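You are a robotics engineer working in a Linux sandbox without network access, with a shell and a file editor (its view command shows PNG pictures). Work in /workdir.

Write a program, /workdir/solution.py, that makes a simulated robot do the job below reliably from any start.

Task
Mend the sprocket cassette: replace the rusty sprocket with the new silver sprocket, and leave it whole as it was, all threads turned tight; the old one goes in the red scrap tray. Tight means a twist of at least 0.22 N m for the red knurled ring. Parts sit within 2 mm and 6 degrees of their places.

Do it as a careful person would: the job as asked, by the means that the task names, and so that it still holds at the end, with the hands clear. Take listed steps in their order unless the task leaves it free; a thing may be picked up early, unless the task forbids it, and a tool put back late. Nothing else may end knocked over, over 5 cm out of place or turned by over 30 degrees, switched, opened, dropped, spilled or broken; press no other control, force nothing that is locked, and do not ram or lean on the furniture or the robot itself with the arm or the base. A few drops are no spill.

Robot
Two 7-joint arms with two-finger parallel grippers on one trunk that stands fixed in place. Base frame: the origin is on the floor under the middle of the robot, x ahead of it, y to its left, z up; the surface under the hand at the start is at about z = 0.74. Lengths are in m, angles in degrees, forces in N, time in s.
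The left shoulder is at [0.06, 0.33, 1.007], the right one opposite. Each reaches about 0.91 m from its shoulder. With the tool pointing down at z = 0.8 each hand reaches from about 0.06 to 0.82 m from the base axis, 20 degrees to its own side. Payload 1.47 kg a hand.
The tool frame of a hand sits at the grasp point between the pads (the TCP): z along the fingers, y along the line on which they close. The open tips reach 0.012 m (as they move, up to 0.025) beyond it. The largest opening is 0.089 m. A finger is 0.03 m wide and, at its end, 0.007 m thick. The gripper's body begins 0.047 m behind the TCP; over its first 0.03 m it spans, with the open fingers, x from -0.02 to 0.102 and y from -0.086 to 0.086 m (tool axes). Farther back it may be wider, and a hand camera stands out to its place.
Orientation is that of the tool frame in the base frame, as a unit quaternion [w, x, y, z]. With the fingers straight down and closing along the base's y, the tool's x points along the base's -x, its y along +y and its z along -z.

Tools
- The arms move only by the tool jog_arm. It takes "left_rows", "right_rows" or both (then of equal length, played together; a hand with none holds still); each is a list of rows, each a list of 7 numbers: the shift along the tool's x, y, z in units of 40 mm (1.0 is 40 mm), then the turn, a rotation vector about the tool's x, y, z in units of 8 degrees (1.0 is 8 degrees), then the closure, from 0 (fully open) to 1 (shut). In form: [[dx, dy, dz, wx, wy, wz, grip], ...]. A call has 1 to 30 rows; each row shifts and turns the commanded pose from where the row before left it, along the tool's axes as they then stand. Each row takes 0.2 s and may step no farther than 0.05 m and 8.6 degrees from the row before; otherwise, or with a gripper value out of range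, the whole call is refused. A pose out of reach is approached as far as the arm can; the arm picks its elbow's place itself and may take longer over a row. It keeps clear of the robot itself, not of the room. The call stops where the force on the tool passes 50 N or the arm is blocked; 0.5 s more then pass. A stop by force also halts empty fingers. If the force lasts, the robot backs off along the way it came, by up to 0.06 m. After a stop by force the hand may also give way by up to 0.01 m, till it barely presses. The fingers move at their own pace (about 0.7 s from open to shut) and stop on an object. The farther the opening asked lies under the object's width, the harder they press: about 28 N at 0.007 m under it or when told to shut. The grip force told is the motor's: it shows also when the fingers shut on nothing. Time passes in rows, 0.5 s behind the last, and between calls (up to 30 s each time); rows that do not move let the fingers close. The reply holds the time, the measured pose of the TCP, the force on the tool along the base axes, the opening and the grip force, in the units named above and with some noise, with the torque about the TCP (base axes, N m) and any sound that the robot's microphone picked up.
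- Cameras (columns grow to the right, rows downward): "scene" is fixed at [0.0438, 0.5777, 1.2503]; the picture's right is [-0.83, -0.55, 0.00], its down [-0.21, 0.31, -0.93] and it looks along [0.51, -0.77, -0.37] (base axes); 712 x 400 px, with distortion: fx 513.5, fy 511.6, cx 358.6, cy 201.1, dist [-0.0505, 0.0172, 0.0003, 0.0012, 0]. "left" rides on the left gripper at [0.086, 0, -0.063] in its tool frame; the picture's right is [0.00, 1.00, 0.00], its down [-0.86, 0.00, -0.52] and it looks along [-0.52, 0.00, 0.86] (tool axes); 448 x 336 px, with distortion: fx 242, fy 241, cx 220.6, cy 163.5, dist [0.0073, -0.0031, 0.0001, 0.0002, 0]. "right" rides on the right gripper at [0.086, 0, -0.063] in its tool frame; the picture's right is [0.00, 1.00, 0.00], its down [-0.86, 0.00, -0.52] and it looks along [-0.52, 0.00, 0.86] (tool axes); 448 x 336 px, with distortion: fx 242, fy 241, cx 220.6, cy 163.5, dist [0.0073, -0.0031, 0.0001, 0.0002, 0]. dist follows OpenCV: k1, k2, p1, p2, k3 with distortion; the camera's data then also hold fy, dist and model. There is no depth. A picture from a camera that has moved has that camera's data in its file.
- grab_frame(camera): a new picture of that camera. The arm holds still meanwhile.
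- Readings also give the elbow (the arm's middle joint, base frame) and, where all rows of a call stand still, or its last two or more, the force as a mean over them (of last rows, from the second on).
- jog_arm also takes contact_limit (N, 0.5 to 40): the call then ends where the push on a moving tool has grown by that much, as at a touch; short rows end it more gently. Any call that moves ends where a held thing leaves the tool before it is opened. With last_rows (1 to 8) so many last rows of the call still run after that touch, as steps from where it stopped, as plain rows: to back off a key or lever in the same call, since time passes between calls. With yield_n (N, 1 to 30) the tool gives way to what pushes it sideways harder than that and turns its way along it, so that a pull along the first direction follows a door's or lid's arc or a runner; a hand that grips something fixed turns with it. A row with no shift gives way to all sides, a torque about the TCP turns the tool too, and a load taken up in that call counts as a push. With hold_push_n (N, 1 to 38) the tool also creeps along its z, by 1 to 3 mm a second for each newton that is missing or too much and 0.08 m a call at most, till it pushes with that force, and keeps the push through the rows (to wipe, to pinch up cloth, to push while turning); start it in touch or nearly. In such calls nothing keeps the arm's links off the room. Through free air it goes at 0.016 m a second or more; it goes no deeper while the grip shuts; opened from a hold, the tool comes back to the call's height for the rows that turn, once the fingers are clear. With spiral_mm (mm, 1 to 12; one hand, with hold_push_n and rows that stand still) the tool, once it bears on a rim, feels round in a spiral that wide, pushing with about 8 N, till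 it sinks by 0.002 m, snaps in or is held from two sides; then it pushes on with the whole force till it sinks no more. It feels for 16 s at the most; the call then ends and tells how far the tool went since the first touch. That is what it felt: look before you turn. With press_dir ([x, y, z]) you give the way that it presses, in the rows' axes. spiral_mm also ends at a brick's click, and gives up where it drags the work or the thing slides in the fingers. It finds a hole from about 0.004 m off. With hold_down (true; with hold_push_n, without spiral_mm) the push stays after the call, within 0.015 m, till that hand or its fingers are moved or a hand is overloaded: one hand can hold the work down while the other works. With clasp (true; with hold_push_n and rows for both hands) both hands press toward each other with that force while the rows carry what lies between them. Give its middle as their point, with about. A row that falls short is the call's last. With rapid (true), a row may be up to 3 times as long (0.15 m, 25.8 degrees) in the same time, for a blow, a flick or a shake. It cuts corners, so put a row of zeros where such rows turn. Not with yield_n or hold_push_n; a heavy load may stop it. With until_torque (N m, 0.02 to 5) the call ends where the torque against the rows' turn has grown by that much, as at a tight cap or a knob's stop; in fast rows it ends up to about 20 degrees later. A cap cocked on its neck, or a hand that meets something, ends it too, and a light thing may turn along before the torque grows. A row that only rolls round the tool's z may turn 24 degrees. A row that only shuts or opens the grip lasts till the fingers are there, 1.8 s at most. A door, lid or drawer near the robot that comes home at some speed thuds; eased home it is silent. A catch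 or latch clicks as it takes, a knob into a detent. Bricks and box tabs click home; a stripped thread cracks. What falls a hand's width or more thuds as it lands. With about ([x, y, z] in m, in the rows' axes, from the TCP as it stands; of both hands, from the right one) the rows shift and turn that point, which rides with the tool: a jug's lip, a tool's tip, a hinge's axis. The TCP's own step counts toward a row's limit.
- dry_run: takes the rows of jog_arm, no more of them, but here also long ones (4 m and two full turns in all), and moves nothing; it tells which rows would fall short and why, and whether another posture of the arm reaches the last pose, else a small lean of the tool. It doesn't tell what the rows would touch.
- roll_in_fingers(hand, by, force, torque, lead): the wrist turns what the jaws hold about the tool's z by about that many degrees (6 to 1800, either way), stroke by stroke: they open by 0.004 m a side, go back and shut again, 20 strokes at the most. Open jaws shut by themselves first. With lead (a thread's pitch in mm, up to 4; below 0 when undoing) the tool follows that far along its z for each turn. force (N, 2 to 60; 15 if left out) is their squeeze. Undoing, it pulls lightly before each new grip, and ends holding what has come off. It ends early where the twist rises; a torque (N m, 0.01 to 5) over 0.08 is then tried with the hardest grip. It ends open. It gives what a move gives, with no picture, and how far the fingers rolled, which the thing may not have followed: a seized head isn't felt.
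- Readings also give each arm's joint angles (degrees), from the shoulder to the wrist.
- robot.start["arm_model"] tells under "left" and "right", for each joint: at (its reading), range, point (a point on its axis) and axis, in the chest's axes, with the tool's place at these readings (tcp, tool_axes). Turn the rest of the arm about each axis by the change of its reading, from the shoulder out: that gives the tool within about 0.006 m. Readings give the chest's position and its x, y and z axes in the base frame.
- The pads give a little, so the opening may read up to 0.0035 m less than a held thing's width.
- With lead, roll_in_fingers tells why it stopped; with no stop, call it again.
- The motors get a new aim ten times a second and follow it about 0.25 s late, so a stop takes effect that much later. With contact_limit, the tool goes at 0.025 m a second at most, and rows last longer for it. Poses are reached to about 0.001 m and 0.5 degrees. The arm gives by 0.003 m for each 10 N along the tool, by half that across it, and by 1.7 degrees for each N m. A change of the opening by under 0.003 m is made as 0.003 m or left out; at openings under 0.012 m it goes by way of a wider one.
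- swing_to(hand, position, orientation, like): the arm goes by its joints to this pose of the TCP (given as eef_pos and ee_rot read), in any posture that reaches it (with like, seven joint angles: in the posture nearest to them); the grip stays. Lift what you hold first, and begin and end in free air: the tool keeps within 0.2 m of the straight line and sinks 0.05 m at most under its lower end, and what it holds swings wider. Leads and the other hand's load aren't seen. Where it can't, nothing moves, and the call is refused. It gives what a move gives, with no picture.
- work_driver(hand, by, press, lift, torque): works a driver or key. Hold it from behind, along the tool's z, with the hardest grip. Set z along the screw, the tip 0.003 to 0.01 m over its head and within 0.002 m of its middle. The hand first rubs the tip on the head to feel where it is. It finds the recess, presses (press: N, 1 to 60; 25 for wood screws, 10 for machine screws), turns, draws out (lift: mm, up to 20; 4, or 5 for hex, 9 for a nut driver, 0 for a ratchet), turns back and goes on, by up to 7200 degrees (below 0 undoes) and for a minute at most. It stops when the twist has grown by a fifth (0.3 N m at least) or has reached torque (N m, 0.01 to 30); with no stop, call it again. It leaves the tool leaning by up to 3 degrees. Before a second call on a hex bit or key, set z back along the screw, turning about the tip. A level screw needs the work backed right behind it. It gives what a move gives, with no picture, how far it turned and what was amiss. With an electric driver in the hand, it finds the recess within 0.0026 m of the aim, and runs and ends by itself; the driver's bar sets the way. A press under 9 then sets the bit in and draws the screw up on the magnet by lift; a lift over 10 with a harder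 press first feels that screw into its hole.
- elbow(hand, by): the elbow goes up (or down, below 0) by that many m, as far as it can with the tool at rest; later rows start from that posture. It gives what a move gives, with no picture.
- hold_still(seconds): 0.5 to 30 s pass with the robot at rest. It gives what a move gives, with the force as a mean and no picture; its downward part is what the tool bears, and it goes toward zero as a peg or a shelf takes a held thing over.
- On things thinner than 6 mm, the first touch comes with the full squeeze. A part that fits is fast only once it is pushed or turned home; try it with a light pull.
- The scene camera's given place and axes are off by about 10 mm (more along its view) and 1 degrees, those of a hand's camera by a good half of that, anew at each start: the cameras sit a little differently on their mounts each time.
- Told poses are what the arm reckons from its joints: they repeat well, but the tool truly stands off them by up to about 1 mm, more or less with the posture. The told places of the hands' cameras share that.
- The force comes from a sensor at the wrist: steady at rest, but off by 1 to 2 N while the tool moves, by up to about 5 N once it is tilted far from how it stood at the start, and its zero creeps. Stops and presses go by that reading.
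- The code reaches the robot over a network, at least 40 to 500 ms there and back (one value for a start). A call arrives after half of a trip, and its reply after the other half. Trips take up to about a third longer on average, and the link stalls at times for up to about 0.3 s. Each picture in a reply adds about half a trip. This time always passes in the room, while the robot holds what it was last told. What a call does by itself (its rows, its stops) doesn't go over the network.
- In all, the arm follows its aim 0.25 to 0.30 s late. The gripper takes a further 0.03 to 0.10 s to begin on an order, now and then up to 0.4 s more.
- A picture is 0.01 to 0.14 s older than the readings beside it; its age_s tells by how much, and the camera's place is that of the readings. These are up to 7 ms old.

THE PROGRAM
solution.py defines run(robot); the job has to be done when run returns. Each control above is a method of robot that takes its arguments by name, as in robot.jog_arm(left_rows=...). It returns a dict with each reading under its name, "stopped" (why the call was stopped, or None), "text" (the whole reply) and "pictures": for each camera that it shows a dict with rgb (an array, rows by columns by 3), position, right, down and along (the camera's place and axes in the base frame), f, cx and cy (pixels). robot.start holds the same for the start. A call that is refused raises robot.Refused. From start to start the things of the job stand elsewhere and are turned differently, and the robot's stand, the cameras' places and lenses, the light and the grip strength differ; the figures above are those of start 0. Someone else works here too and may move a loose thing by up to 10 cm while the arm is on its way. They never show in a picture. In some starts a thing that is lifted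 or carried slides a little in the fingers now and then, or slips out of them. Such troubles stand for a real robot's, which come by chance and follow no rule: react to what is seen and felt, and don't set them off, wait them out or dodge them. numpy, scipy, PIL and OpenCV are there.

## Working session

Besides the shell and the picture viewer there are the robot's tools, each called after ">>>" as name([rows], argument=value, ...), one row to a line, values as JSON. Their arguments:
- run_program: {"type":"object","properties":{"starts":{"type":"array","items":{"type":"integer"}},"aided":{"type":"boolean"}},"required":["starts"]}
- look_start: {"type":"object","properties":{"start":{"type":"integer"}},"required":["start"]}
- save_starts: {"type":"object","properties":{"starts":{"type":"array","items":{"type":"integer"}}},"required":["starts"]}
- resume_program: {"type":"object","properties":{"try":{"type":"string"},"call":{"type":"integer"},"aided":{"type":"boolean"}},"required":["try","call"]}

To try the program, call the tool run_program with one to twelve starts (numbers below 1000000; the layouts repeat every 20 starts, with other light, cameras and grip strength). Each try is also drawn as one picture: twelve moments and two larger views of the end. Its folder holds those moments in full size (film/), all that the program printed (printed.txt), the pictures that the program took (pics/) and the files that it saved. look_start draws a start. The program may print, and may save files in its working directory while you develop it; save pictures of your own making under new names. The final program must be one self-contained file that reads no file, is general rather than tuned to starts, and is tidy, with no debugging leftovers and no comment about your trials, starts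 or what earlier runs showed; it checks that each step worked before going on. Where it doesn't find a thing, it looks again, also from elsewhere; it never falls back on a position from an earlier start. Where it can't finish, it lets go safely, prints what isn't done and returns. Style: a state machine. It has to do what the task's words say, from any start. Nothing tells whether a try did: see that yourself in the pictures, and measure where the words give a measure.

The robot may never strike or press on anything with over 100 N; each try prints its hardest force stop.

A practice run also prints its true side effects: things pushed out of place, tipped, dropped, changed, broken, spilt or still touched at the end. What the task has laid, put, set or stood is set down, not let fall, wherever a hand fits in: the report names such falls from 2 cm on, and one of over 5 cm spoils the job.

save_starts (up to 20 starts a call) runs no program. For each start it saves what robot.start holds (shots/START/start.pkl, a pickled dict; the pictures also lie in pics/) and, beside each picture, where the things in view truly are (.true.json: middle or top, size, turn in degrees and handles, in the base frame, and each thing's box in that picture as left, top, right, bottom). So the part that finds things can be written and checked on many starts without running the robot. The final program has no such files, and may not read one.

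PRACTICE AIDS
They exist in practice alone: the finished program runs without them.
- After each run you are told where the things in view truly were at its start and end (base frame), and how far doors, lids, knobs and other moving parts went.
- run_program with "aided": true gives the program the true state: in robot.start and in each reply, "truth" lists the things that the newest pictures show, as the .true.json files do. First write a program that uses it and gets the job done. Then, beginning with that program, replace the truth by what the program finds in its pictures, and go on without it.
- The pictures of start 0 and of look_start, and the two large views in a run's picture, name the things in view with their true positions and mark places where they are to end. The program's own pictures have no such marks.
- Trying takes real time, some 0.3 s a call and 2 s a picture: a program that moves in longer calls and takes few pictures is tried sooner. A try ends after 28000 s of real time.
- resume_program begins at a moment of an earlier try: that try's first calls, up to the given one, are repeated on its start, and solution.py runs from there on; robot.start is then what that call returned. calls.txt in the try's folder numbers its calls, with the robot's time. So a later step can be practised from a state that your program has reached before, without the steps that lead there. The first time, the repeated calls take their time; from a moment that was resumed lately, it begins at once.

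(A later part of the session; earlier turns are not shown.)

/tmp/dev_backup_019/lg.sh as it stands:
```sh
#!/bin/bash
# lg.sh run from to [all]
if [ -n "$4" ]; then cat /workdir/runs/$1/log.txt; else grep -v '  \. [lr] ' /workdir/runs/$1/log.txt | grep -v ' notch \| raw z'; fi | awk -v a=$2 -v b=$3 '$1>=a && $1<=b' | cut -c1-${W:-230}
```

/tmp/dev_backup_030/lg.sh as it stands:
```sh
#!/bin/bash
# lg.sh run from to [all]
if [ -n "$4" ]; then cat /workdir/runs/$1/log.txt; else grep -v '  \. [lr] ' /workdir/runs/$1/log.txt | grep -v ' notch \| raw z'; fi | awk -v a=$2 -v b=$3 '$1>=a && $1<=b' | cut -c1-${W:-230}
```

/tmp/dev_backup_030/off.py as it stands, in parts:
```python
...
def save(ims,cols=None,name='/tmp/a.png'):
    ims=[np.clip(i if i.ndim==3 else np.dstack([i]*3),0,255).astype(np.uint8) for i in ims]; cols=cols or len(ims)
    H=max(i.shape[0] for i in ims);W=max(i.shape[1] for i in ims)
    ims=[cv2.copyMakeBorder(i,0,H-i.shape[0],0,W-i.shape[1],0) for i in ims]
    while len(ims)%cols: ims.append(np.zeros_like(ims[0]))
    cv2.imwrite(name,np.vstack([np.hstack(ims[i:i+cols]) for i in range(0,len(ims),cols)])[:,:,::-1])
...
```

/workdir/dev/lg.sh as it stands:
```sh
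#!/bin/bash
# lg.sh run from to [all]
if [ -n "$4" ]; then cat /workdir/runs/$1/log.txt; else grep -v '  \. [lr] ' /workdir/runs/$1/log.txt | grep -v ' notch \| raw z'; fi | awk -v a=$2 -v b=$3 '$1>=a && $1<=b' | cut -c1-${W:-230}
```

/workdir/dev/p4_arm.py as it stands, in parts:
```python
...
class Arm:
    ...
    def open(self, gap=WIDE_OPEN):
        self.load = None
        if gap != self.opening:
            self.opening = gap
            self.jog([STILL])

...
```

>>> run_program(starts=[121,122,124,126,128,130,131,132,134,140,143,149], aided=false)

```text
start 121: the program ran to its end; ended at 560 s after 336 calls; force stops 0; side effects: none; picture: runs/038_start121/film.png
truly, at the start (base frame, m): new silver sprocket middle [0.611, 0.237, 0.766], turned -91.0 degrees; gold sprocket middle [0.68, 0.08, 0.879], turned -90.0 degrees; black sprocket middle [0.68, 0.08, 0.884], turned -90.0 degrees; red knurled ring middle [0.68, 0.08, 0.888], turned -90.0 degrees; rusty sprocket middle [0.68, 0.08, 0.874], turned -90.0 degrees; scrap tray top [0.572, -0.088, 0.744], turned -89.0 degrees; red scrap tray middle [0.572, -0.088, 0.752], turned -89.0 degrees
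truly, at the end (base frame, m): new silver sprocket middle [0.68, 0.08, 0.874], turned -90.0 degrees; gold sprocket middle [0.68, 0.08, 0.879], turned -90.0 degrees; black sprocket middle [0.68, 0.08, 0.884], turned -90.0 degrees; red knurled ring middle [0.68, 0.08, 0.888], turned -164.0 degrees; rusty sprocket middle [0.571, -0.09, 0.746], turned -136.0 degrees; scrap tray top [0.572, -0.088, 0.744], turned -89.0 degrees
560s The cassette is mended and the rusty sprocket lies in the scrap tray.

start 122: the program ran to its end; ended at 568 s after 349 calls; force stops 0; side effects: none; picture: runs/038_start122/film.png
truly, at the start (base frame, m): new silver sprocket middle [0.544, 0.233, 0.766], turned -99.0 degrees; gold sprocket middle [0.58, 0.08, 0.879], turned -90.0 degrees; black sprocket middle [0.58, 0.08, 0.884], turned -90.0 degrees; red knurled ring middle [0.58, 0.08, 0.888], turned -90.0 degrees; rusty sprocket middle [0.58, 0.08, 0.874], turned -90.0 degrees; scrap tray top [0.56, -0.144, 0.744], turned -99.0 degrees
truly, at the end (base frame, m): new silver sprocket middle [0.58, 0.08, 0.874], turned -90.0 degrees; gold sprocket middle [0.58, 0.08, 0.879], turned -90.0 degrees; black sprocket middle [0.58, 0.08, 0.884], turned -90.0 degrees; red knurled ring middle [0.58, 0.08, 0.888], turned -28.0 degrees; rusty sprocket middle [0.561, -0.145, 0.746], turned -140.0 degrees; scrap tray top [0.56, -0.144, 0.744], turned -99.0 degrees
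534s the ring is not tight yet
568s The cassette is mended and the rusty sprocket lies in the scrap tray.

start 124: the program ran to its end; ended at 592 s after 359 calls; force stops 0; side effects: none; picture: runs/038_start124/film.png
truly, at the start (base frame, m): new silver sprocket middle [0.463, 0.231, 0.766], turned -102.0 degrees; gold sprocket middle [0.48, 0.08, 0.879], turned -90.0 degrees; black sprocket middle [0.48, 0.08, 0.884], turned -90.0 degrees; red knurled ring middle [0.48, 0.08, 0.888], turned -90.0 degrees; rusty sprocket middle [0.48, 0.08, 0.874], turned -90.0 degrees; scrap tray top [0.373, -0.001, 0.744], turned -56.0 degrees; red scrap tray middle [0.373, -0.001, 0.752], turned -56.0 degrees
truly, at the end (base frame, m): new silver sprocket middle [0.48, 0.08, 0.874], turned -90.0 degrees; gold sprocket middle [0.48, 0.08, 0.879], turned -90.0 degrees; black sprocket middle [0.48, 0.08, 0.884], turned -90.0 degrees; red knurled ring middle [0.48, 0.08, 0.888], turned -170.0 degrees; rusty sprocket middle [0.372, -0.002, 0.746], turned -91.0 degrees; scrap tray top [0.373, -0.001, 0.744], turned -56.0 degrees; sprocket board middle [0.516, 0.297, 0.754], turned -102.0 degrees; dome board middle [0.517, 0.494, 0.752], turned -90.0 degrees
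376s the black sprocket is not where it was seen
592s The cassette is mended and the rusty sprocket lies in the scrap tray.

start 126: the program ran to its end; ended at 810 s after 432 calls; force stops 0; side effects: none; picture: runs/038_start126/film.png
truly, at the start (base frame, m): new silver sprocket middle [0.472, 0.051, 0.766], turned -60.0 degrees; gold sprocket middle [0.53, -0.07, 0.879], turned -90.0 degrees; black sprocket middle [0.53, -0.07, 0.884], turned -90.0 degrees; red knurled ring middle [0.53, -0.07, 0.888], turned -90.0 degrees; rusty sprocket middle [0.53, -0.07, 0.874], turned -90.0 degrees; scrap tray top [0.537, -0.231, 0.744], turned -100.0 degrees; red scrap tray middle [0.537, -0.231, 0.752], turned -100.0 degrees; sprocket board middle [0.466, 0.136, 0.754], turned -60.0 degrees
truly, at the end (base frame, m): new silver sprocket middle [0.472, 0.051, 0.766], turned -60.0 degrees; gold sprocket middle [0.402, -0.221, 0.747], turned -99.0 degrees; black sprocket middle [0.386, -0.025, 0.742], turned 140.0 degrees; red knurled ring middle [0.393, -0.131, 0.746], turned -180.0 degrees; rusty sprocket middle [0.402, -0.221, 0.742], turned -99.0 degrees; scrap tray top [0.537, -0.231, 0.744], turned -100.0 degrees; red peg cap middle [0.505, 0.37, 0.763], turned -90.0 degrees; red peg cap middle [0.505, 0.318, 0.763], turned -90.0 degrees; brass striker ring middle [0.551, 0.37, 0.763], turned -90.0 degrees; brass striker ring middle [0.551, 0.318, 0.763], turned -90.0 degrees
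171s the gold sprocket clings to the black sprocket
203s the gold sprocket clings to the black sprocket
361s the rusty sprocket is not in sight
662s the rusty sprocket is not in sight
739s the rusty sprocket is not in sight
810s Not done: the rusty sprocket is not in the scrap tray; the silver sprocket is not on the hub; the gold sprocket is not on the hub; the black sprocket is not on the hub; the red ring is not on the hub; the ring is not tightened.

start 128: the program ran to its end; ended at 643 s after 333 calls; force stops 2, the hardest at 136 N; side effects: none; picture: runs/038_start128/film.png
truly, at the start (base frame, m): new silver sprocket middle [0.55, 0.197, 0.766], turned -65.0 degrees; gold sprocket middle [0.63, 0.08, 0.879], turned -90.0 degrees; black sprocket middle [0.63, 0.08, 0.884], turned -90.0 degrees; red knurled ring middle [0.63, 0.08, 0.888], turned -90.0 degrees; rusty sprocket middle [0.63, 0.08, 0.874], turned -90.0 degrees; scrap tray top [0.513, -0.038, 0.744], turned -58.0 degrees; red scrap tray middle [0.513, -0.038, 0.752], turned -58.0 degrees; sprocket board middle [0.553, 0.282, 0.754], turned -65.0 degrees
truly, at the end (base frame, m): new silver sprocket middle [0.63, 0.08, 0.874], turned -90.0 degrees; gold sprocket middle [0.63, 0.08, 0.879], turned -90.0 degrees; rusty sprocket middle [0.511, -0.04, 0.746], turned -106.0 degrees; scrap tray top [0.513, -0.038, 0.744], turned -58.0 degrees; cassette leaflet middle [0.862, 0.188, 0.873], turned -83.0 degrees; red scrap tray middle [0.513, -0.038, 0.752], turned -58.0 degrees; sprocket board middle [0.553, 0.282, 0.754], turned -65.0 degrees
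376s the black sprocket slipped out of the fingers
439s the black sprocket is not in sight
497s the black sprocket is not in sight
557s the black sprocket is not in sight
625s the left arm did not get where it was sent
628s the left arm did not get where it was sent
630s the left arm did not get where it was sent
632s the left arm did not get where it was sent
634s the left arm did not get where it was sent
635s the left arm did not get where it was sent
638s the left arm did not get where it was sent
639s the left arm did not get where it was sent
642s the left arm did not get where it was sent
642s Not done: the black sprocket is not on the hub; the red ring is not on the hub; the ring is not tightened.

start 130: the program ran to its end; ended at 960 s after 424 calls; force stops 0; side effects: none; picture: runs/038_start130/film.png
truly, at the start (base frame, m): new silver sprocket middle [0.6, 0.127, 0.766], turned -100.0 degrees; gold sprocket middle [0.63, -0.02, 0.879], turned -90.0 degrees; black sprocket middle [0.63, -0.02, 0.884], turned -90.0 degrees; red knurled ring middle [0.63, -0.02, 0.888], turned -90.0 degrees; rusty sprocket middle [0.63, -0.02, 0.874], turned -90.0 degrees; scrap tray top [0.667, -0.208, 0.744], turned -80.0 degrees
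truly, at the end (base frame, m): new silver sprocket middle [0.598, 0.113, 0.765], turned -106.0 degrees; gold sprocket middle [0.466, -0.043, 0.742], turned -86.0 degrees; black sprocket middle [0.494, 0.044, 0.742], turned -90.0 degrees; red knurled ring middle [0.518, -0.121, 0.746], turned -93.0 degrees; rusty sprocket middle [0.666, -0.208, 0.746], turned -66.0 degrees; scrap tray top [0.667, -0.208, 0.744], turned -80.0 degrees
310s the silver sprocket slipped out of the fingers
960s Not done: the silver sprocket is not on the hub; the gold sprocket is not on the hub; the black sprocket is not on the hub; the red ring is not on the hub; the ring is not tightened.

start 131: the program ran to its end; ended at 666 s after 393 calls; force stops 0; side effects: none; picture: runs/038_start131/film.png
truly, at the start (base frame, m): new silver sprocket middle [0.518, 0.093, 0.766], turned -127.0 degrees; gold sprocket middle [0.68, -0.02, 0.879], turned -90.0 degrees; black sprocket middle [0.68, -0.02, 0.884], turned -90.0 degrees; red knurled ring middle [0.68, -0.02, 0.888], turned -90.0 degrees; rusty sprocket middle [0.68, -0.02, 0.874], turned -90.0 degrees; scrap tray top [0.563, -0.119, 0.744], turned -85.0 degrees; sprocket board middle [0.594, 0.131, 0.754], turned -127.0 degrees; red scrap tray middle [0.563, -0.119, 0.752], turned -85.0 degrees
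truly, at the end (base frame, m): new silver sprocket middle [0.68, -0.019, 0.874], turned -90.0 degrees; gold sprocket middle [0.68, -0.019, 0.879], turned -90.0 degrees; black sprocket middle [0.68, -0.02, 0.884], turned -90.0 degrees; red knurled ring middle [0.68, -0.02, 0.888], turned -20.0 degrees; rusty sprocket middle [0.565, -0.119, 0.746], turned -55.0 degrees; scrap tray top [0.563, -0.119, 0.744], turned -85.0 degrees
404s the red ring slipped out of the fingers
666s The cassette is mended and the rusty sprocket lies in the scrap tray.

start 132: the program ran to its end; ended at 536 s after 344 calls; force stops 0; side effects: none; picture: runs/038_start132/film.png
truly, at the start (base frame, m): new silver sprocket middle [0.576, 0.108, 0.766], turned -75.0 degrees; gold sprocket middle [0.63, -0.02, 0.879], turned -90.0 degrees; black sprocket middle [0.63, -0.02, 0.884], turned -90.0 degrees; red knurled ring middle [0.63, -0.02, 0.888], turned -90.0 degrees; rusty sprocket middle [0.63, -0.02, 0.874], turned -90.0 degrees; scrap tray top [0.671, -0.222, 0.744], turned -78.0 degrees; sprocket board middle [0.593, 0.191, 0.754], turned -75.0 degrees
truly, at the end (base frame, m): new silver sprocket middle [0.63, -0.02, 0.874], turned -90.0 degrees; gold sprocket middle [0.63, -0.02, 0.879], turned -90.0 degrees; black sprocket middle [0.63, -0.02, 0.884], turned -90.0 degrees; red knurled ring middle [0.63, -0.02, 0.888], turned -66.0 degrees; rusty sprocket middle [0.67, -0.221, 0.746], turned -67.0 degrees; scrap tray top [0.671, -0.222, 0.744], turned -78.0 degrees
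536s The cassette is mended and the rusty sprocket lies in the scrap tray.

start 134: the program ran to its end; ended at 546 s after 335 calls; force stops 0; side effects: none; picture: runs/038_start134/film.png
truly, at the start (base frame, m): new silver sprocket middle [0.403, 0.174, 0.766], turned -97.0 degrees; gold sprocket middle [0.48, 0.03, 0.879], turned -90.0 degrees; black sprocket middle [0.48, 0.03, 0.884], turned -90.0 degrees; red knurled ring middle [0.48, 0.03, 0.888], turned -90.0 degrees; rusty sprocket middle [0.48, 0.03, 0.874], turned -90.0 degrees; scrap tray top [0.488, -0.172, 0.744], turned -97.0 degrees; sprocket board middle [0.45, 0.245, 0.754], turned -97.0 degrees
truly, at the end (base frame, m): new silver sprocket middle [0.48, 0.03, 0.874], turned -90.0 degrees; gold sprocket middle [0.48, 0.03, 0.879], turned -90.0 degrees; black sprocket middle [0.48, 0.03, 0.884], turned -90.0 degrees; red knurled ring middle [0.48, 0.03, 0.888], turned 176.0 degrees; rusty sprocket middle [0.485, -0.172, 0.746], turned -121.0 degrees; scrap tray top [0.488, -0.172, 0.744], turned -97.0 degrees; sprocket board middle [0.45, 0.245, 0.754], turned -97.0 degrees; dome board middle [0.517, 0.444, 0.752], turned -90.0 degrees; bell dome middle [0.565, 0.444, 0.765], turned -90.0 degrees
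546s The cassette is mended and the rusty sprocket lies in the scrap tray.

start 140: the program ran to its end; ended at 271 s after 173 calls; force stops 0; side effects: none; picture: runs/038_start140/film.png
truly, at the start (base frame, m): new silver sprocket middle [0.504, 0.053, 0.766], turned -73.0 degrees; gold sprocket middle [0.53, -0.07, 0.879], turned -90.0 degrees; black sprocket middle [0.53, -0.07, 0.884], turned -90.0 degrees; red knurled ring middle [0.53, -0.07, 0.888], turned -90.0 degrees; rusty sprocket middle [0.53, -0.07, 0.874], turned -90.0 degrees; scrap tray top [0.445, -0.216, 0.744], turned -64.0 degrees; red scrap tray middle [0.445, -0.216, 0.752], turned -64.0 degrees; sprocket board middle [0.518, 0.137, 0.754], turned -73.0 degrees
truly, at the end (base frame, m): new silver sprocket middle [0.504, 0.053, 0.766], turned -73.0 degrees; gold sprocket middle [0.382, 0.087, 0.742], turned -89.0 degrees; black sprocket middle [0.362, -0.09, 0.742], turned -89.0 degrees; red knurled ring middle [0.394, -0.004, 0.746], turned 180.0 degrees; rusty sprocket middle [0.369, 0.179, 0.742], turned -111.0 degrees; scrap tray top [0.445, -0.216, 0.744], turned -64.0 degrees; red peg cap middle [0.505, 0.37, 0.763], turned -90.0 degrees; red peg cap middle [0.505, 0.318, 0.763], turned -90.0 degrees; brass striker ring middle [0.551, 0.37, 0.763], turned -90.0 degrees; red scrap tray middle [0.445, -0.216, 0.752], turned -64.0 degrees; brass striker ring middle [0.551, 0.318, 0.763], turned -90.0 degrees
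244s the scrap tray is not where it was
245s the scrap tray is not where it was
245s the scrap tray is not where it was
247s the scrap tray is not where it was
247s the scrap tray is not where it was
247s the scrap tray is not where it was
247s the scrap tray is not where it was
247s the scrap tray is not where it was
247s the scrap tray is not where it was
247s the scrap tray is not where it was
247s the scrap tray is not where it was
247s the scrap tray is not where it was
271s Not done: the rusty sprocket is not in the scrap tray; the silver sprocket is not on the hub; the gold sprocket is not on the hub; the black sprocket is not on the hub; the red ring is not on the hub; the ring is not tightened.

start 143: the program ran to its end; ended at 555 s after 329 calls; force stops 0; side effects: none; picture: runs/038_start143/film.png
truly, at the start (base frame, m): new silver sprocket middle [0.365, 0.118, 0.766], turned -98.0 degrees; gold sprocket middle [0.48, -0.02, 0.879], turned -90.0 degrees; black sprocket middle [0.48, -0.02, 0.884], turned -90.0 degrees; red knurled ring middle [0.48, -0.02, 0.888], turned -90.0 degrees; rusty sprocket middle [0.48, -0.02, 0.874], turned -90.0 degrees; scrap tray top [0.437, -0.208, 0.744], turned -79.0 degrees; sprocket board middle [0.413, 0.188, 0.754], turned -98.0 degrees; red peg cap middle [0.455, 0.368, 0.763], turned -90.0 degrees; red scrap tray middle [0.437, -0.208, 0.752], turned -79.0 degrees; brass striker ring middle [0.501, 0.368, 0.763], turned -90.0 degrees; red peg cap middle [0.455, 0.42, 0.763], turned -90.0 degrees; brass striker ring middle [0.501, 0.42, 0.763], turned -90.0 degrees
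truly, at the end (base frame, m): new silver sprocket middle [0.48, -0.019, 0.874], turned -90.0 degrees; gold sprocket middle [0.48, -0.02, 0.879], turned -90.0 degrees; black sprocket middle [0.48, -0.02, 0.884], turned -90.0 degrees; red knurled ring middle [0.48, -0.02, 0.888], turned 178.0 degrees; rusty sprocket middle [0.437, -0.207, 0.746], turned -79.0 degrees; scrap tray top [0.437, -0.208, 0.744], turned -79.0 degrees; red peg cap middle [0.455, 0.42, 0.763], turned -90.0 degrees; red peg cap middle [0.455, 0.368, 0.763], turned -90.0 degrees; brass striker ring middle [0.501, 0.42, 0.763], turned -90.0 degrees; brass striker ring middle [0.501, 0.368, 0.763], turned -90.0 degrees; dome board middle [0.517, 0.394, 0.752], turned -90.0 degrees; sprocket board middle [0.413, 0.188, 0.754], turned -98.0 degrees; bell dome middle [0.565, 0.394, 0.765], turned -90.0 degrees; red scrap tray middle [0.437, -0.208, 0.752], turned -79.0 degrees
555s The cassette is mended and the rusty sprocket lies in the scrap tray.

start 149: the program ran to its end; ended at 691 s after 373 calls; force stops 0; side effects: none; picture: runs/038_start149/film.png
truly, at the start (base frame, m): new silver sprocket middle [0.571, 0.212, 0.766], turned -90.0 degrees; gold sprocket middle [0.58, 0.08, 0.879], turned -90.0 degrees; black sprocket middle [0.58, 0.08, 0.884], turned -90.0 degrees; red knurled ring middle [0.58, 0.08, 0.888], turned -90.0 degrees; rusty sprocket middle [0.58, 0.08, 0.874], turned -90.0 degrees; scrap tray top [0.553, -0.106, 0.744], turned -76.0 degrees; red scrap tray middle [0.553, -0.106, 0.752], turned -76.0 degrees; sprocket board middle [0.609, 0.288, 0.754], turned -90.0 degrees; red peg cap middle [0.555, 0.468, 0.763], turned -90.0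 degrees; brass striker ring middle [0.601, 0.468, 0.763], turned -90.0 degrees
truly, at the end (base frame, m): new silver sprocket middle [0.58, 0.08, 0.874], turned -90.0 degrees; gold sprocket middle [0.58, 0.08, 0.879], turned -90.0 degrees; black sprocket middle [0.58, 0.08, 0.884], turned -90.0 degrees; red knurled ring middle [0.58, 0.08, 0.888], turned -177.0 degrees; rusty sprocket middle [0.554, -0.106, 0.746], turned -122.0 degrees; scrap tray top [0.553, -0.106, 0.744], turned -76.0 degrees
14s the cassette is not in sight
487s the red ring is not where it was seen
691s The cassette is mended and the rusty sprocket lies in the scrap tray.
```

```bash
cd /workdir; W=200 dev/lg.sh 038_start128 365 382 all | grep -v 'notch\|raw z' | sed 's/ T \[[^]]*\]//' | cut -c1-190; echo ...; W=330 dev/lg.sh 038_start128 596 631 all | sed 's/ T \[[^]]*\]//'| cut -c1-300
```

```text
 365.6       . l #226 1 [430.40 196.50 771.00] 289.12 off [0.1 -0.1 0.4] J [21 8 -1 145 0 27 129] F [-0.1 0.5 0.] gap 63.70 0.  
 367.2       . l #227 4 [430.00 195.60 763.60] 289.12 off [-0.4 -0.4 0.3] J [21 10 -1 145 0 26 129] F [-0.1 0.4 0.4] gap 63.70 0.  
 368.3       . l #228 1 [430.00 195.60 763.70] 289.12 off [-0.4 -0.4 0.4] J [21 10 -1 145 0 26 129] F [-0.1 0.3 0.6] gap 51.20 27.90  
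 370.2       . l #229 6 [430.20 195.40 775.00] 289.12 off [-0.2 -0.6 -0.3] J [21 8 -1 145 0 28 129] F [-0.1 0.3 0.1] gap 51.20 27.60  
 371.4       . l #230 2 [430.40 195.40 805.10] 289.12 off [-0. -0.6 0.2] J [21 3 -1 144 0 33 129] F [-0.1 0.4 -0.2] gap 51.20 27.90  
 371.4       PIC 231 
 371.4    in hand black sprocket offset [0.2197 0.5515 18.74] deep 0.0464 moved [-0.0272 0.037 0.0465] -0.03 tilt 0.5062 q 0.8506 at [0.4308 0.1958 0.7864]
 371.4 STATE fit black sprocket #231
 373.4       . l #232 5 [430.20 195.40 940.90] 289.12 off [-0.2 -0.6 0.5] J [21 -12 -1 135 0 58 129] F [0. 0.4 0.2] gap 51.20 28.30  
 375.7       . l #233 9 [611.90 90.50 943.40] 289.70 off [-18.30 10.30 -0.] J [22 27 1 85 -1 68 134] F [-0.1 0.4 0.] gap 39.70 0.1 STOP heard: thud | stopped in row 8 (left hand): t
 375.7 HEARD heard: thud | stopped in row 8 (left hand): the held thing left the tool; the commanded pose is now the measured one
 375.7 PRINT the black sprocket slipped out of the fingers
 375.7 STATE note_loss black sprocket #233
 377.0       . l #234 1 [611.90 90.40 943.40] 289.70 off [0. -0.1 0.] J [22 27 1 85 -1 68 134] F [-0.2 0.4 0.2] gap 88.80 0.  
 377.0       PIC 235 
 377.0 STATE fetch black sprocket #236
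 378.9       . l #237 3 [611.50 90.60 994.90] 289.70 off [-0.4 0.2 0.5] J [23 26 1 78 0 76 133] F [-0.2 0.4 0.2] gap 88.80 0.1  
...
 596.6       . l #318 30 [436.50 80.70 1004.20] 14.93 off [-0.5 0.7 1.00] J [25 -5 8 116 1 69 -132] F [-0.1 0.2 0.5] gap 88.80 0.  
 603.4       . l #319 30 [513.40 82.10 989.70] 24.24 off [0. 0.5 2.00] J [23 8 6 103 -1 69 -127] F [-0.3 0. 0.5] gap 88.80 0.1  
 610.1       . l #320 30 [589.10 83.50 974.50] 33.46 off [-0.6 -0.2 0.8] J [22 22 4 87 -2 71 -121] F [-0.3 0.2 0.5] gap 88.80 0.2  
 616.8       . l #321 30 [665.20 84.50 959.20] 42.56 off [-0.8 -0.9 1.50] J [20 39 2 62 -1 78 -115] F [-0.7 0. 0.3] gap 88.80 0.  
 623.5       . l #322 30 [742.80 85.90 765.60] 52.21 off [1.60 -1.30 2.90] J [19 76 2 28 -2 75 -108] F [-1.80 0.3 3.10] gap 89.30 0.1  
 624.7       . l #323 2 [743.10 86.40 766.00] 52.21 off [-2.20 0.5 0.4] J [19 77 2 27 -2 76 -108] F [-1.70 0.1 2.80] gap 89.30 0.1  
 624.7 PRINT the left arm did not get where it was sent
 624.7 STATE fetch black sprocket #323
 625.6       . l #324 2 [742.90 86.30 765.70] 52.21 off [-2.20 -0.3 3.70] J [19 77 2 27 -2 76 -108] F [-1.50 0.3 2.60] gap 89.30 0.  left hand out of reach, approached as far as the arm can: row 1 (row 1: the arm is stretched; short by 0.006 m and 1.0 degrees)
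 625.6       PIC 325 
 627.6       . l #326 9 [720.60 93.30 803.50] 45.28 off [90.40 13.10 -146.90] J [18 61 3 50 -3 70 -114] F [4.80 -1.30 -1.70] gap 88.80 0.1 STOP stops so far: 1, the hardest at 74 N | stopped in row 4 (left hand): the force on the tool passed its limit at 74 N (the readings are from after the stop); 
 627.6 PRINT the left arm did not get where it was sent
 627.6 STATE fetch black sprocket #326
 629.9       . l #327 5 [714.20 95.00 798.40] 45.12 off [-6.40 1.70 -120.10] J [19 75 3 24 -3 88 -114] F [103.80 -37.40 -30.40] gap 88.80 0. STOP stops so far: 2, the hardest at 136 N | stopped in row 4 (left hand): the force on the tool passed its limit at 136 N (the readings are from after the sto
 629.9 PRINT the left arm did not get where it was sent
 629.9 STATE fetch black sprocket #327
```

View /workdir/runs/038_start128/film.png

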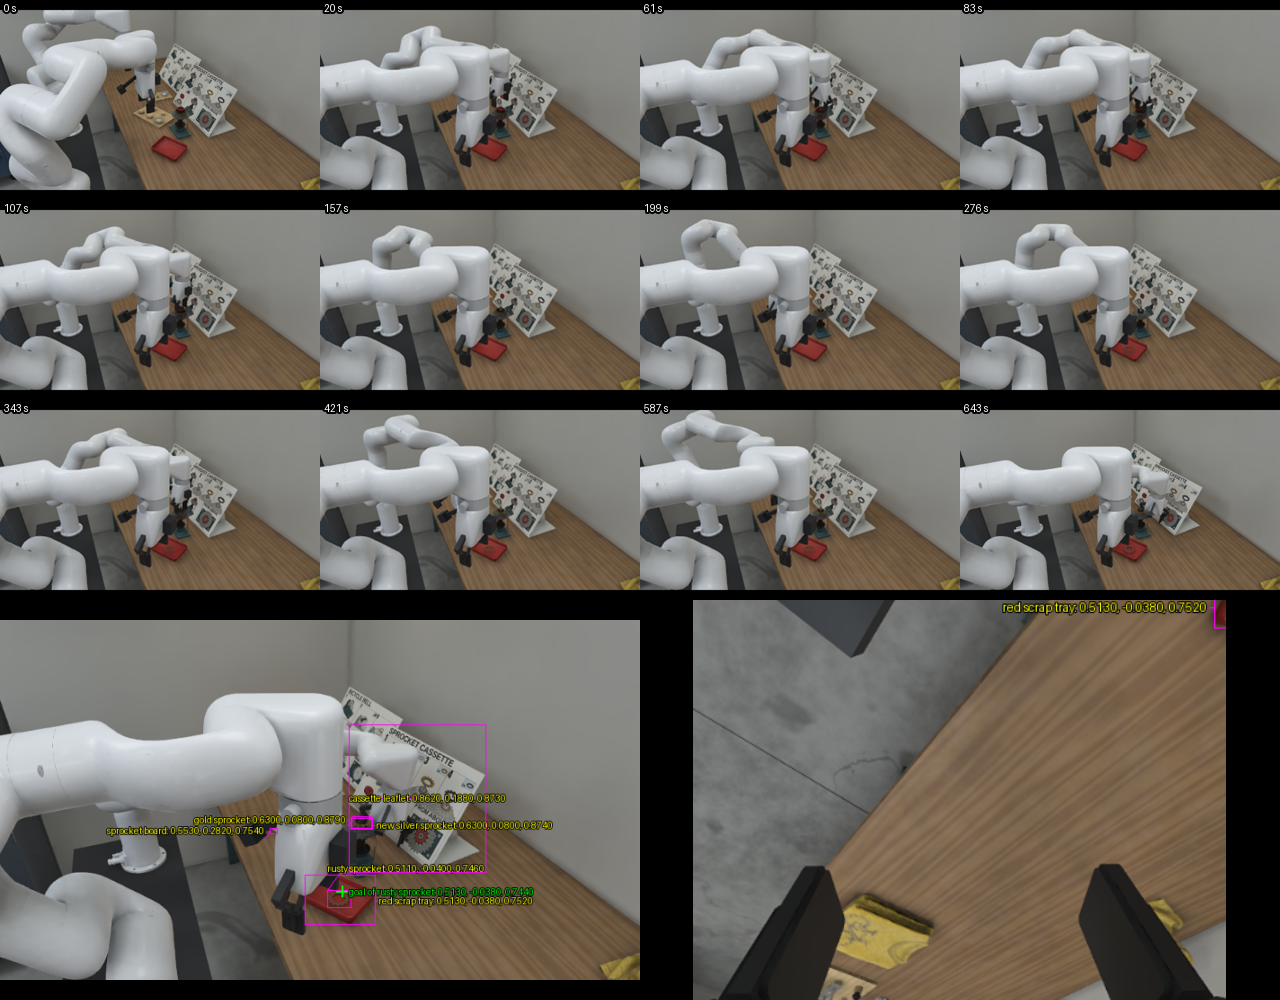

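```bash
cd /workdir; grep -n 'on hub\|seen black\|STATE' runs/038_start128/log.txt | tail -24 | head -14 | cut -c1-120; ls runs/038_start128/pics/*.png | xargs -n1 basename | awk '$1>"26"' | tr '\n' ' '; cat > dev/m.py <<'E'
import sys,glob
from PIL import Image,ImageDraw
run=sys.argv[1]; names=sys.argv[2:]
fs=[f for n in names for f in sorted(glob.glob(f'/workdir/runs/{run}/pics/{int(n):03d}_*.png'))]
cols=3; rows=(len(fs)+cols-1)//cols
W=Image.new('RGB',(448*cols,336*rows))
for i,f in enumerate(fs):
    m=Image.open(f).convert('RGB').resize((448,336)); ImageDraw.Draw(m).text((3,3),f.split('/')[-1],fill='yellow'); W.paste(m,(448*(i%cols),336*(i//cols)))
W.save('/tmp/a.png')
E
```

```text
251: 301.9 STATE check_seat silver sprocket #183
262: 311.1 STATE fetch gold sprocket #191
282: 331.2 STATE fit gold sprocket #204
294: 342.7 STATE check_seat gold sprocket #210
305: 351.9 STATE fetch black sprocket #218
310: 356.6    seen black sprocket [430.38 196.05 745.02] 149.14 0. 0.9176 yaw 298.92 289.14 lean [0. 0.] room 0.1124
325: 371.4 STATE fit black sprocket #231
330: 375.7 STATE note_loss black sprocket #233
333: 377.0 STATE fetch black sprocket #236
338: 386.4    on hub None
360: 438.8 STATE fetch black sprocket #260
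363: 443.8    on hub None
385: 496.9 STATE fetch black sprocket #282
388: 502.1    on hub None
270_left.png 274_left.png 275_scene.png 279_left.png 281_left.png 283_left.png 286_left.png 288_left.png 290_left.png 292_left.png 295_left.png 297_left.png 299_left.png 301_left.png 304_left.png 306_left.png 308_left.png 310_left.png 312_left.png 315_left.png 317_left.png 319_left.png 321_left.png 323_left.png 326_left.png 328_left.png 330_left.png 332_left.png 334_left.png 336_left.png 339_left.png 341_left.png 343_left.png 346_left.png 348_left.png 351_left.png 353_left.png 355_left.png 357_left.png 359_left.png 361_left.png 364_left.png 373_left.png 
```

```bash
cd /workdir; python3 dev/m.py 038_start128 274 279 281 283 286 288 290 292 373
```

```text
(no output)
```

View /tmp/a.png

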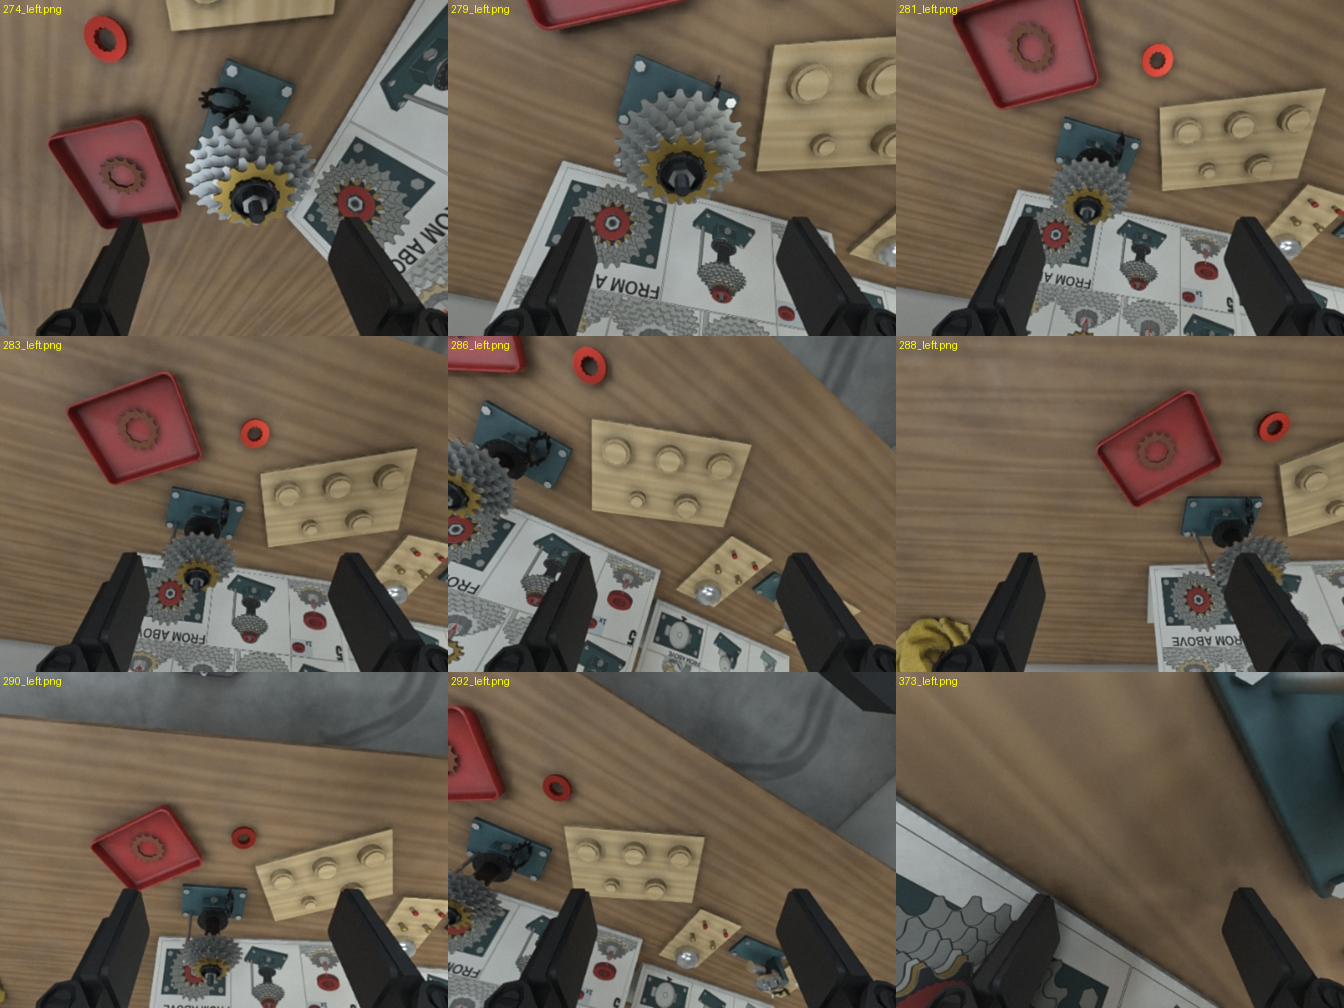

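```bash
cd /workdir; W=170 dev/lg.sh 038_start130 295 420 | grep -v 'PIC [0-9]* $' | head -24; ls runs/038_start130/pics/*.png | xargs -n1 basename | awk '$1>"17"' | head -24 | tr '\n' ' '; echo; W=170 dev/lg.sh 038_start140 0 250 | grep 'tray' | head -8; ls runs/038_start140/pics/*.png | xargs -n1 basename | tail -22 | tr '\n' ' '; echo; W=170 dev/lg.sh 038_start126 160 365 | grep -v 'PIC [0-9]* $' | head -40
```

```text
 300.8    touch silver sprocket found-expected -0.0152
 310.1 HEARD stopped in row 2 (right hand): the held thing left the tool; the commanded pose is now the measured one
 310.1 PRINT the silver sprocket slipped out of the fingers
 310.1 STATE note_loss silver sprocket #173
 311.7 STATE fetch silver sprocket #176
 316.5    on hub None
 372.1    on hub None
 417.8 STATE fetch silver sprocket #218
182_right.png 184_right.png 186_right.png 193_right.png 198_right.png 210_right.png 211_scene.png 214_right.png 216_right.png 218_right.png 221_right.png 223_right.png 225_right.png 229_right.png 231_right.png 233_right.png 237_right.png 240_right.png 242_right.png 244_right.png 246_right.png 249_right.png 251_right.png 253_right.png 
  39.1    tray [[0.4455 -0.2168] 116.57] silver [0.5042 0.0539 0.7678]
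 243.7    tray [[0.4403 -0.207] 116.10 False]
 243.7 PRINT the scrap tray is not where it was
 245.3    tray [[0.441 -0.2084] 115.97 False]
 245.3 PRINT the scrap tray is not where it was
 245.3    tray [[0.4413 -0.2091] 116.00 False]
 245.3 PRINT the scrap tray is not where it was
 247.1    tray [[0.4415 -0.2095] 116.00 False]
114_right.png 134_right.png 137_right.png 138_right.png 156_right.png 159_right.png 160_right.png 177_right.png 179_right.png 182_right.png 183_right.png 185_right.png 186_right.png 187_right.png 188_right.png 189_right.png 190_right.png 191_right.png 192_right.png 193_right.png 196_right.png 197_right.png 
 165.3    in hand black sprocket offset [-0.2615 0.4155 17.52] deep -0.0002 moved [0.3036 0.2093 -0.0001] 30.33 tilt 0.1385 q 0.7923 at [0.5303 -0.0695 0.9223]
 165.3    hub yaw 30.15
 169.4    lowered black sprocket short 7.65
 171.2    lowered black sprocket short 0.0492
 171.2 PRINT the gold sprocket clings to the black sprocket
 172.3 STATE pull black sprocket #110
 178.6    touch black sprocket found-expected -0.1507
 189.9    in hand black sprocket offset [-0.5387 0.3277 18.78] deep 0.1339 moved [0.7401 -0.1296 0.1359] -0.2412 tilt 0.3658 q 0.6861 at [0.5296 -0.0695 0.9213]
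 193.2    lowered black sprocket short 15.58
 194.4    lowered black sprocket short 15.49
 196.2    pressed 14.69
 202.9    spiralled 6.02 [0.9915 -0.6941]
 202.9 PRINT the gold sprocket clings to the black sprocket
 203.9 STATE pull black sprocket #131
 209.4    touch black sprocket found-expected 9.74
 210.5 STATE note_loss black sprocket #136
 212.1 STATE fetch black sprocket #139
 216.2    on hub [[0.5308 -0.0713 0.8925] 11.02 0.8983]
 217.3    seen black sprocket [530.58 -71.21 892.59] 32.60 10.89 0.7736 yaw -8.26 -287.40 lean [10.11 -4.03] room inf
 231.7    touch black sprocket found-expected 0.426
 240.4    in hand black sprocket offset [0.4613 0.0357 18.47] deep 0.1253 moved [-0.605 -0.6254 -0.0284] 0.1798 tilt 11.43 q 0.8404 at [0.5293 -0.0739 0.9354]
 240.4 STATE lay_down black sprocket #157
 249.5    in hand black sprocket offset [1.05 0.5393 18.40] deep 0.1884 moved [0.1474 0.7574 0.0597] 0.1968 tilt 0.7836 q 0.8142 at [0.3854 -0.0242 0.8459]
 249.5    spot [0.3855 -0.0254] seen 0.8345 not bare 0.
 254.4    put black sprocket over floor 0.0589 [0.2 -1.00 0.1]
 257.6 STATE pull gold sprocket #166
 264.4    touch gold sprocket found-expected 10.54
 265.4 STATE note_loss gold sprocket #171
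 266.6 STATE fetch gold sprocket #174
 269.7    on hub [[0.5299 -0.0696 0.8811] 0.1694 0.8521]
 270.9    seen gold sprocket [529.87 -69.37 880.94] -89.42 0. 0.8083 yaw -8.26 -9.42 lean [0. 0.] room inf
 275.9    touch gold sprocket found-expected 0.3844
 283.4    in hand gold sprocket offset [-0.8679 0.1058 17.57] deep 0.0998 moved [0.1886 -0.1812 0.098] -0.5535 tilt 0.0581 q 0.8986 at [0.5295 -0.0698 0.9237]
 283.4 STATE lay_down gold sprocket #188
 287.2    in hand gold sprocket offset [-0.7242 0.442 17.50] deep 0.1691 moved [-0.0256 0.3643 0.0716] -0.0128 tilt 0.1842 q 0.9888 at [0.4014 -0.2213 0.847]
 287.2    spot [0.4015 -0.2214] seen 0.8148 not bare 0.
 291.7    put gold sprocket over floor 5.16 [0.2 -1.10 0.3]
 294.5 STATE pull rusty sprocket #196
 303.3    touch rusty sprocket found-expected -4.61
 304.3 STATE note_loss rusty sprocket #201
```

```bash
cd /workdir; cp runs/038_start140/pics/182_right.png runs/038_start130/pics/900_t140.png; cp runs/038_start140/pics/193_right.png runs/038_start130/pics/901_t140.png; python3 dev/m.py 038_start130 198 210 214 216 218 231 233 900 901; rm runs/038_start130/pics/90[01]_t140.png; W=170 dev/lg.sh 038_start130 370 440 all | grep -v '^$' | cut -c1-100 | grep -A3 'STATE fetch' | head; W=120 dev/lg.sh 038_start130 301 311 all | cut -c1-60,100-160
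```

```text
 417.8 STATE fetch silver sprocket #218
 421.2       . r #219 7 [596.80 112.20 939.90] -39.77 off [-0.2 0. -0.] J [45 58 -18 34 15 89 -105] 
 423.0       . r #220 5 [597.20 111.90 836.20] -39.77 off [0.2 -0.3 0.4] J [48 57 -17 54 15 71 -107]
 423.0       PIC 221 
 302.0       . r #168 2 [598.30 126.30 794.00] -40.24 off [0 [0.5 0.1 -0.7] T [0.
 303.4       . r #169 1 [598.30 126.30 793.90] -40.24 off [0 [0.5 0.2 -0.7] T [-0
 305.2       . r #170 5 [598.10 125.90 784.90] -40.24 off [-6] F [0.3 0.1 -0.5] T
 306.6       . r #171 1 [598.20 126.00 785.20] -40.24 off [-6] F [0.3 0. 0.1] T [
 308.6       . r #172 6 [598.50 125.90 796.50] -40.24 off [-6] F [0.5 0. -1.20] T
 310.1       . r #173 2 [598.40 126.00 828.10] -40.24 off [- F [0.5 0.3 -0.6] T [
 310.1 HEARD stopped in row 2 (right hand): the held thing l the measured one
 310.1 PRINT the silver sprocket slipped out of the fingers
 310.1 STATE note_loss silver sprocket #173
```

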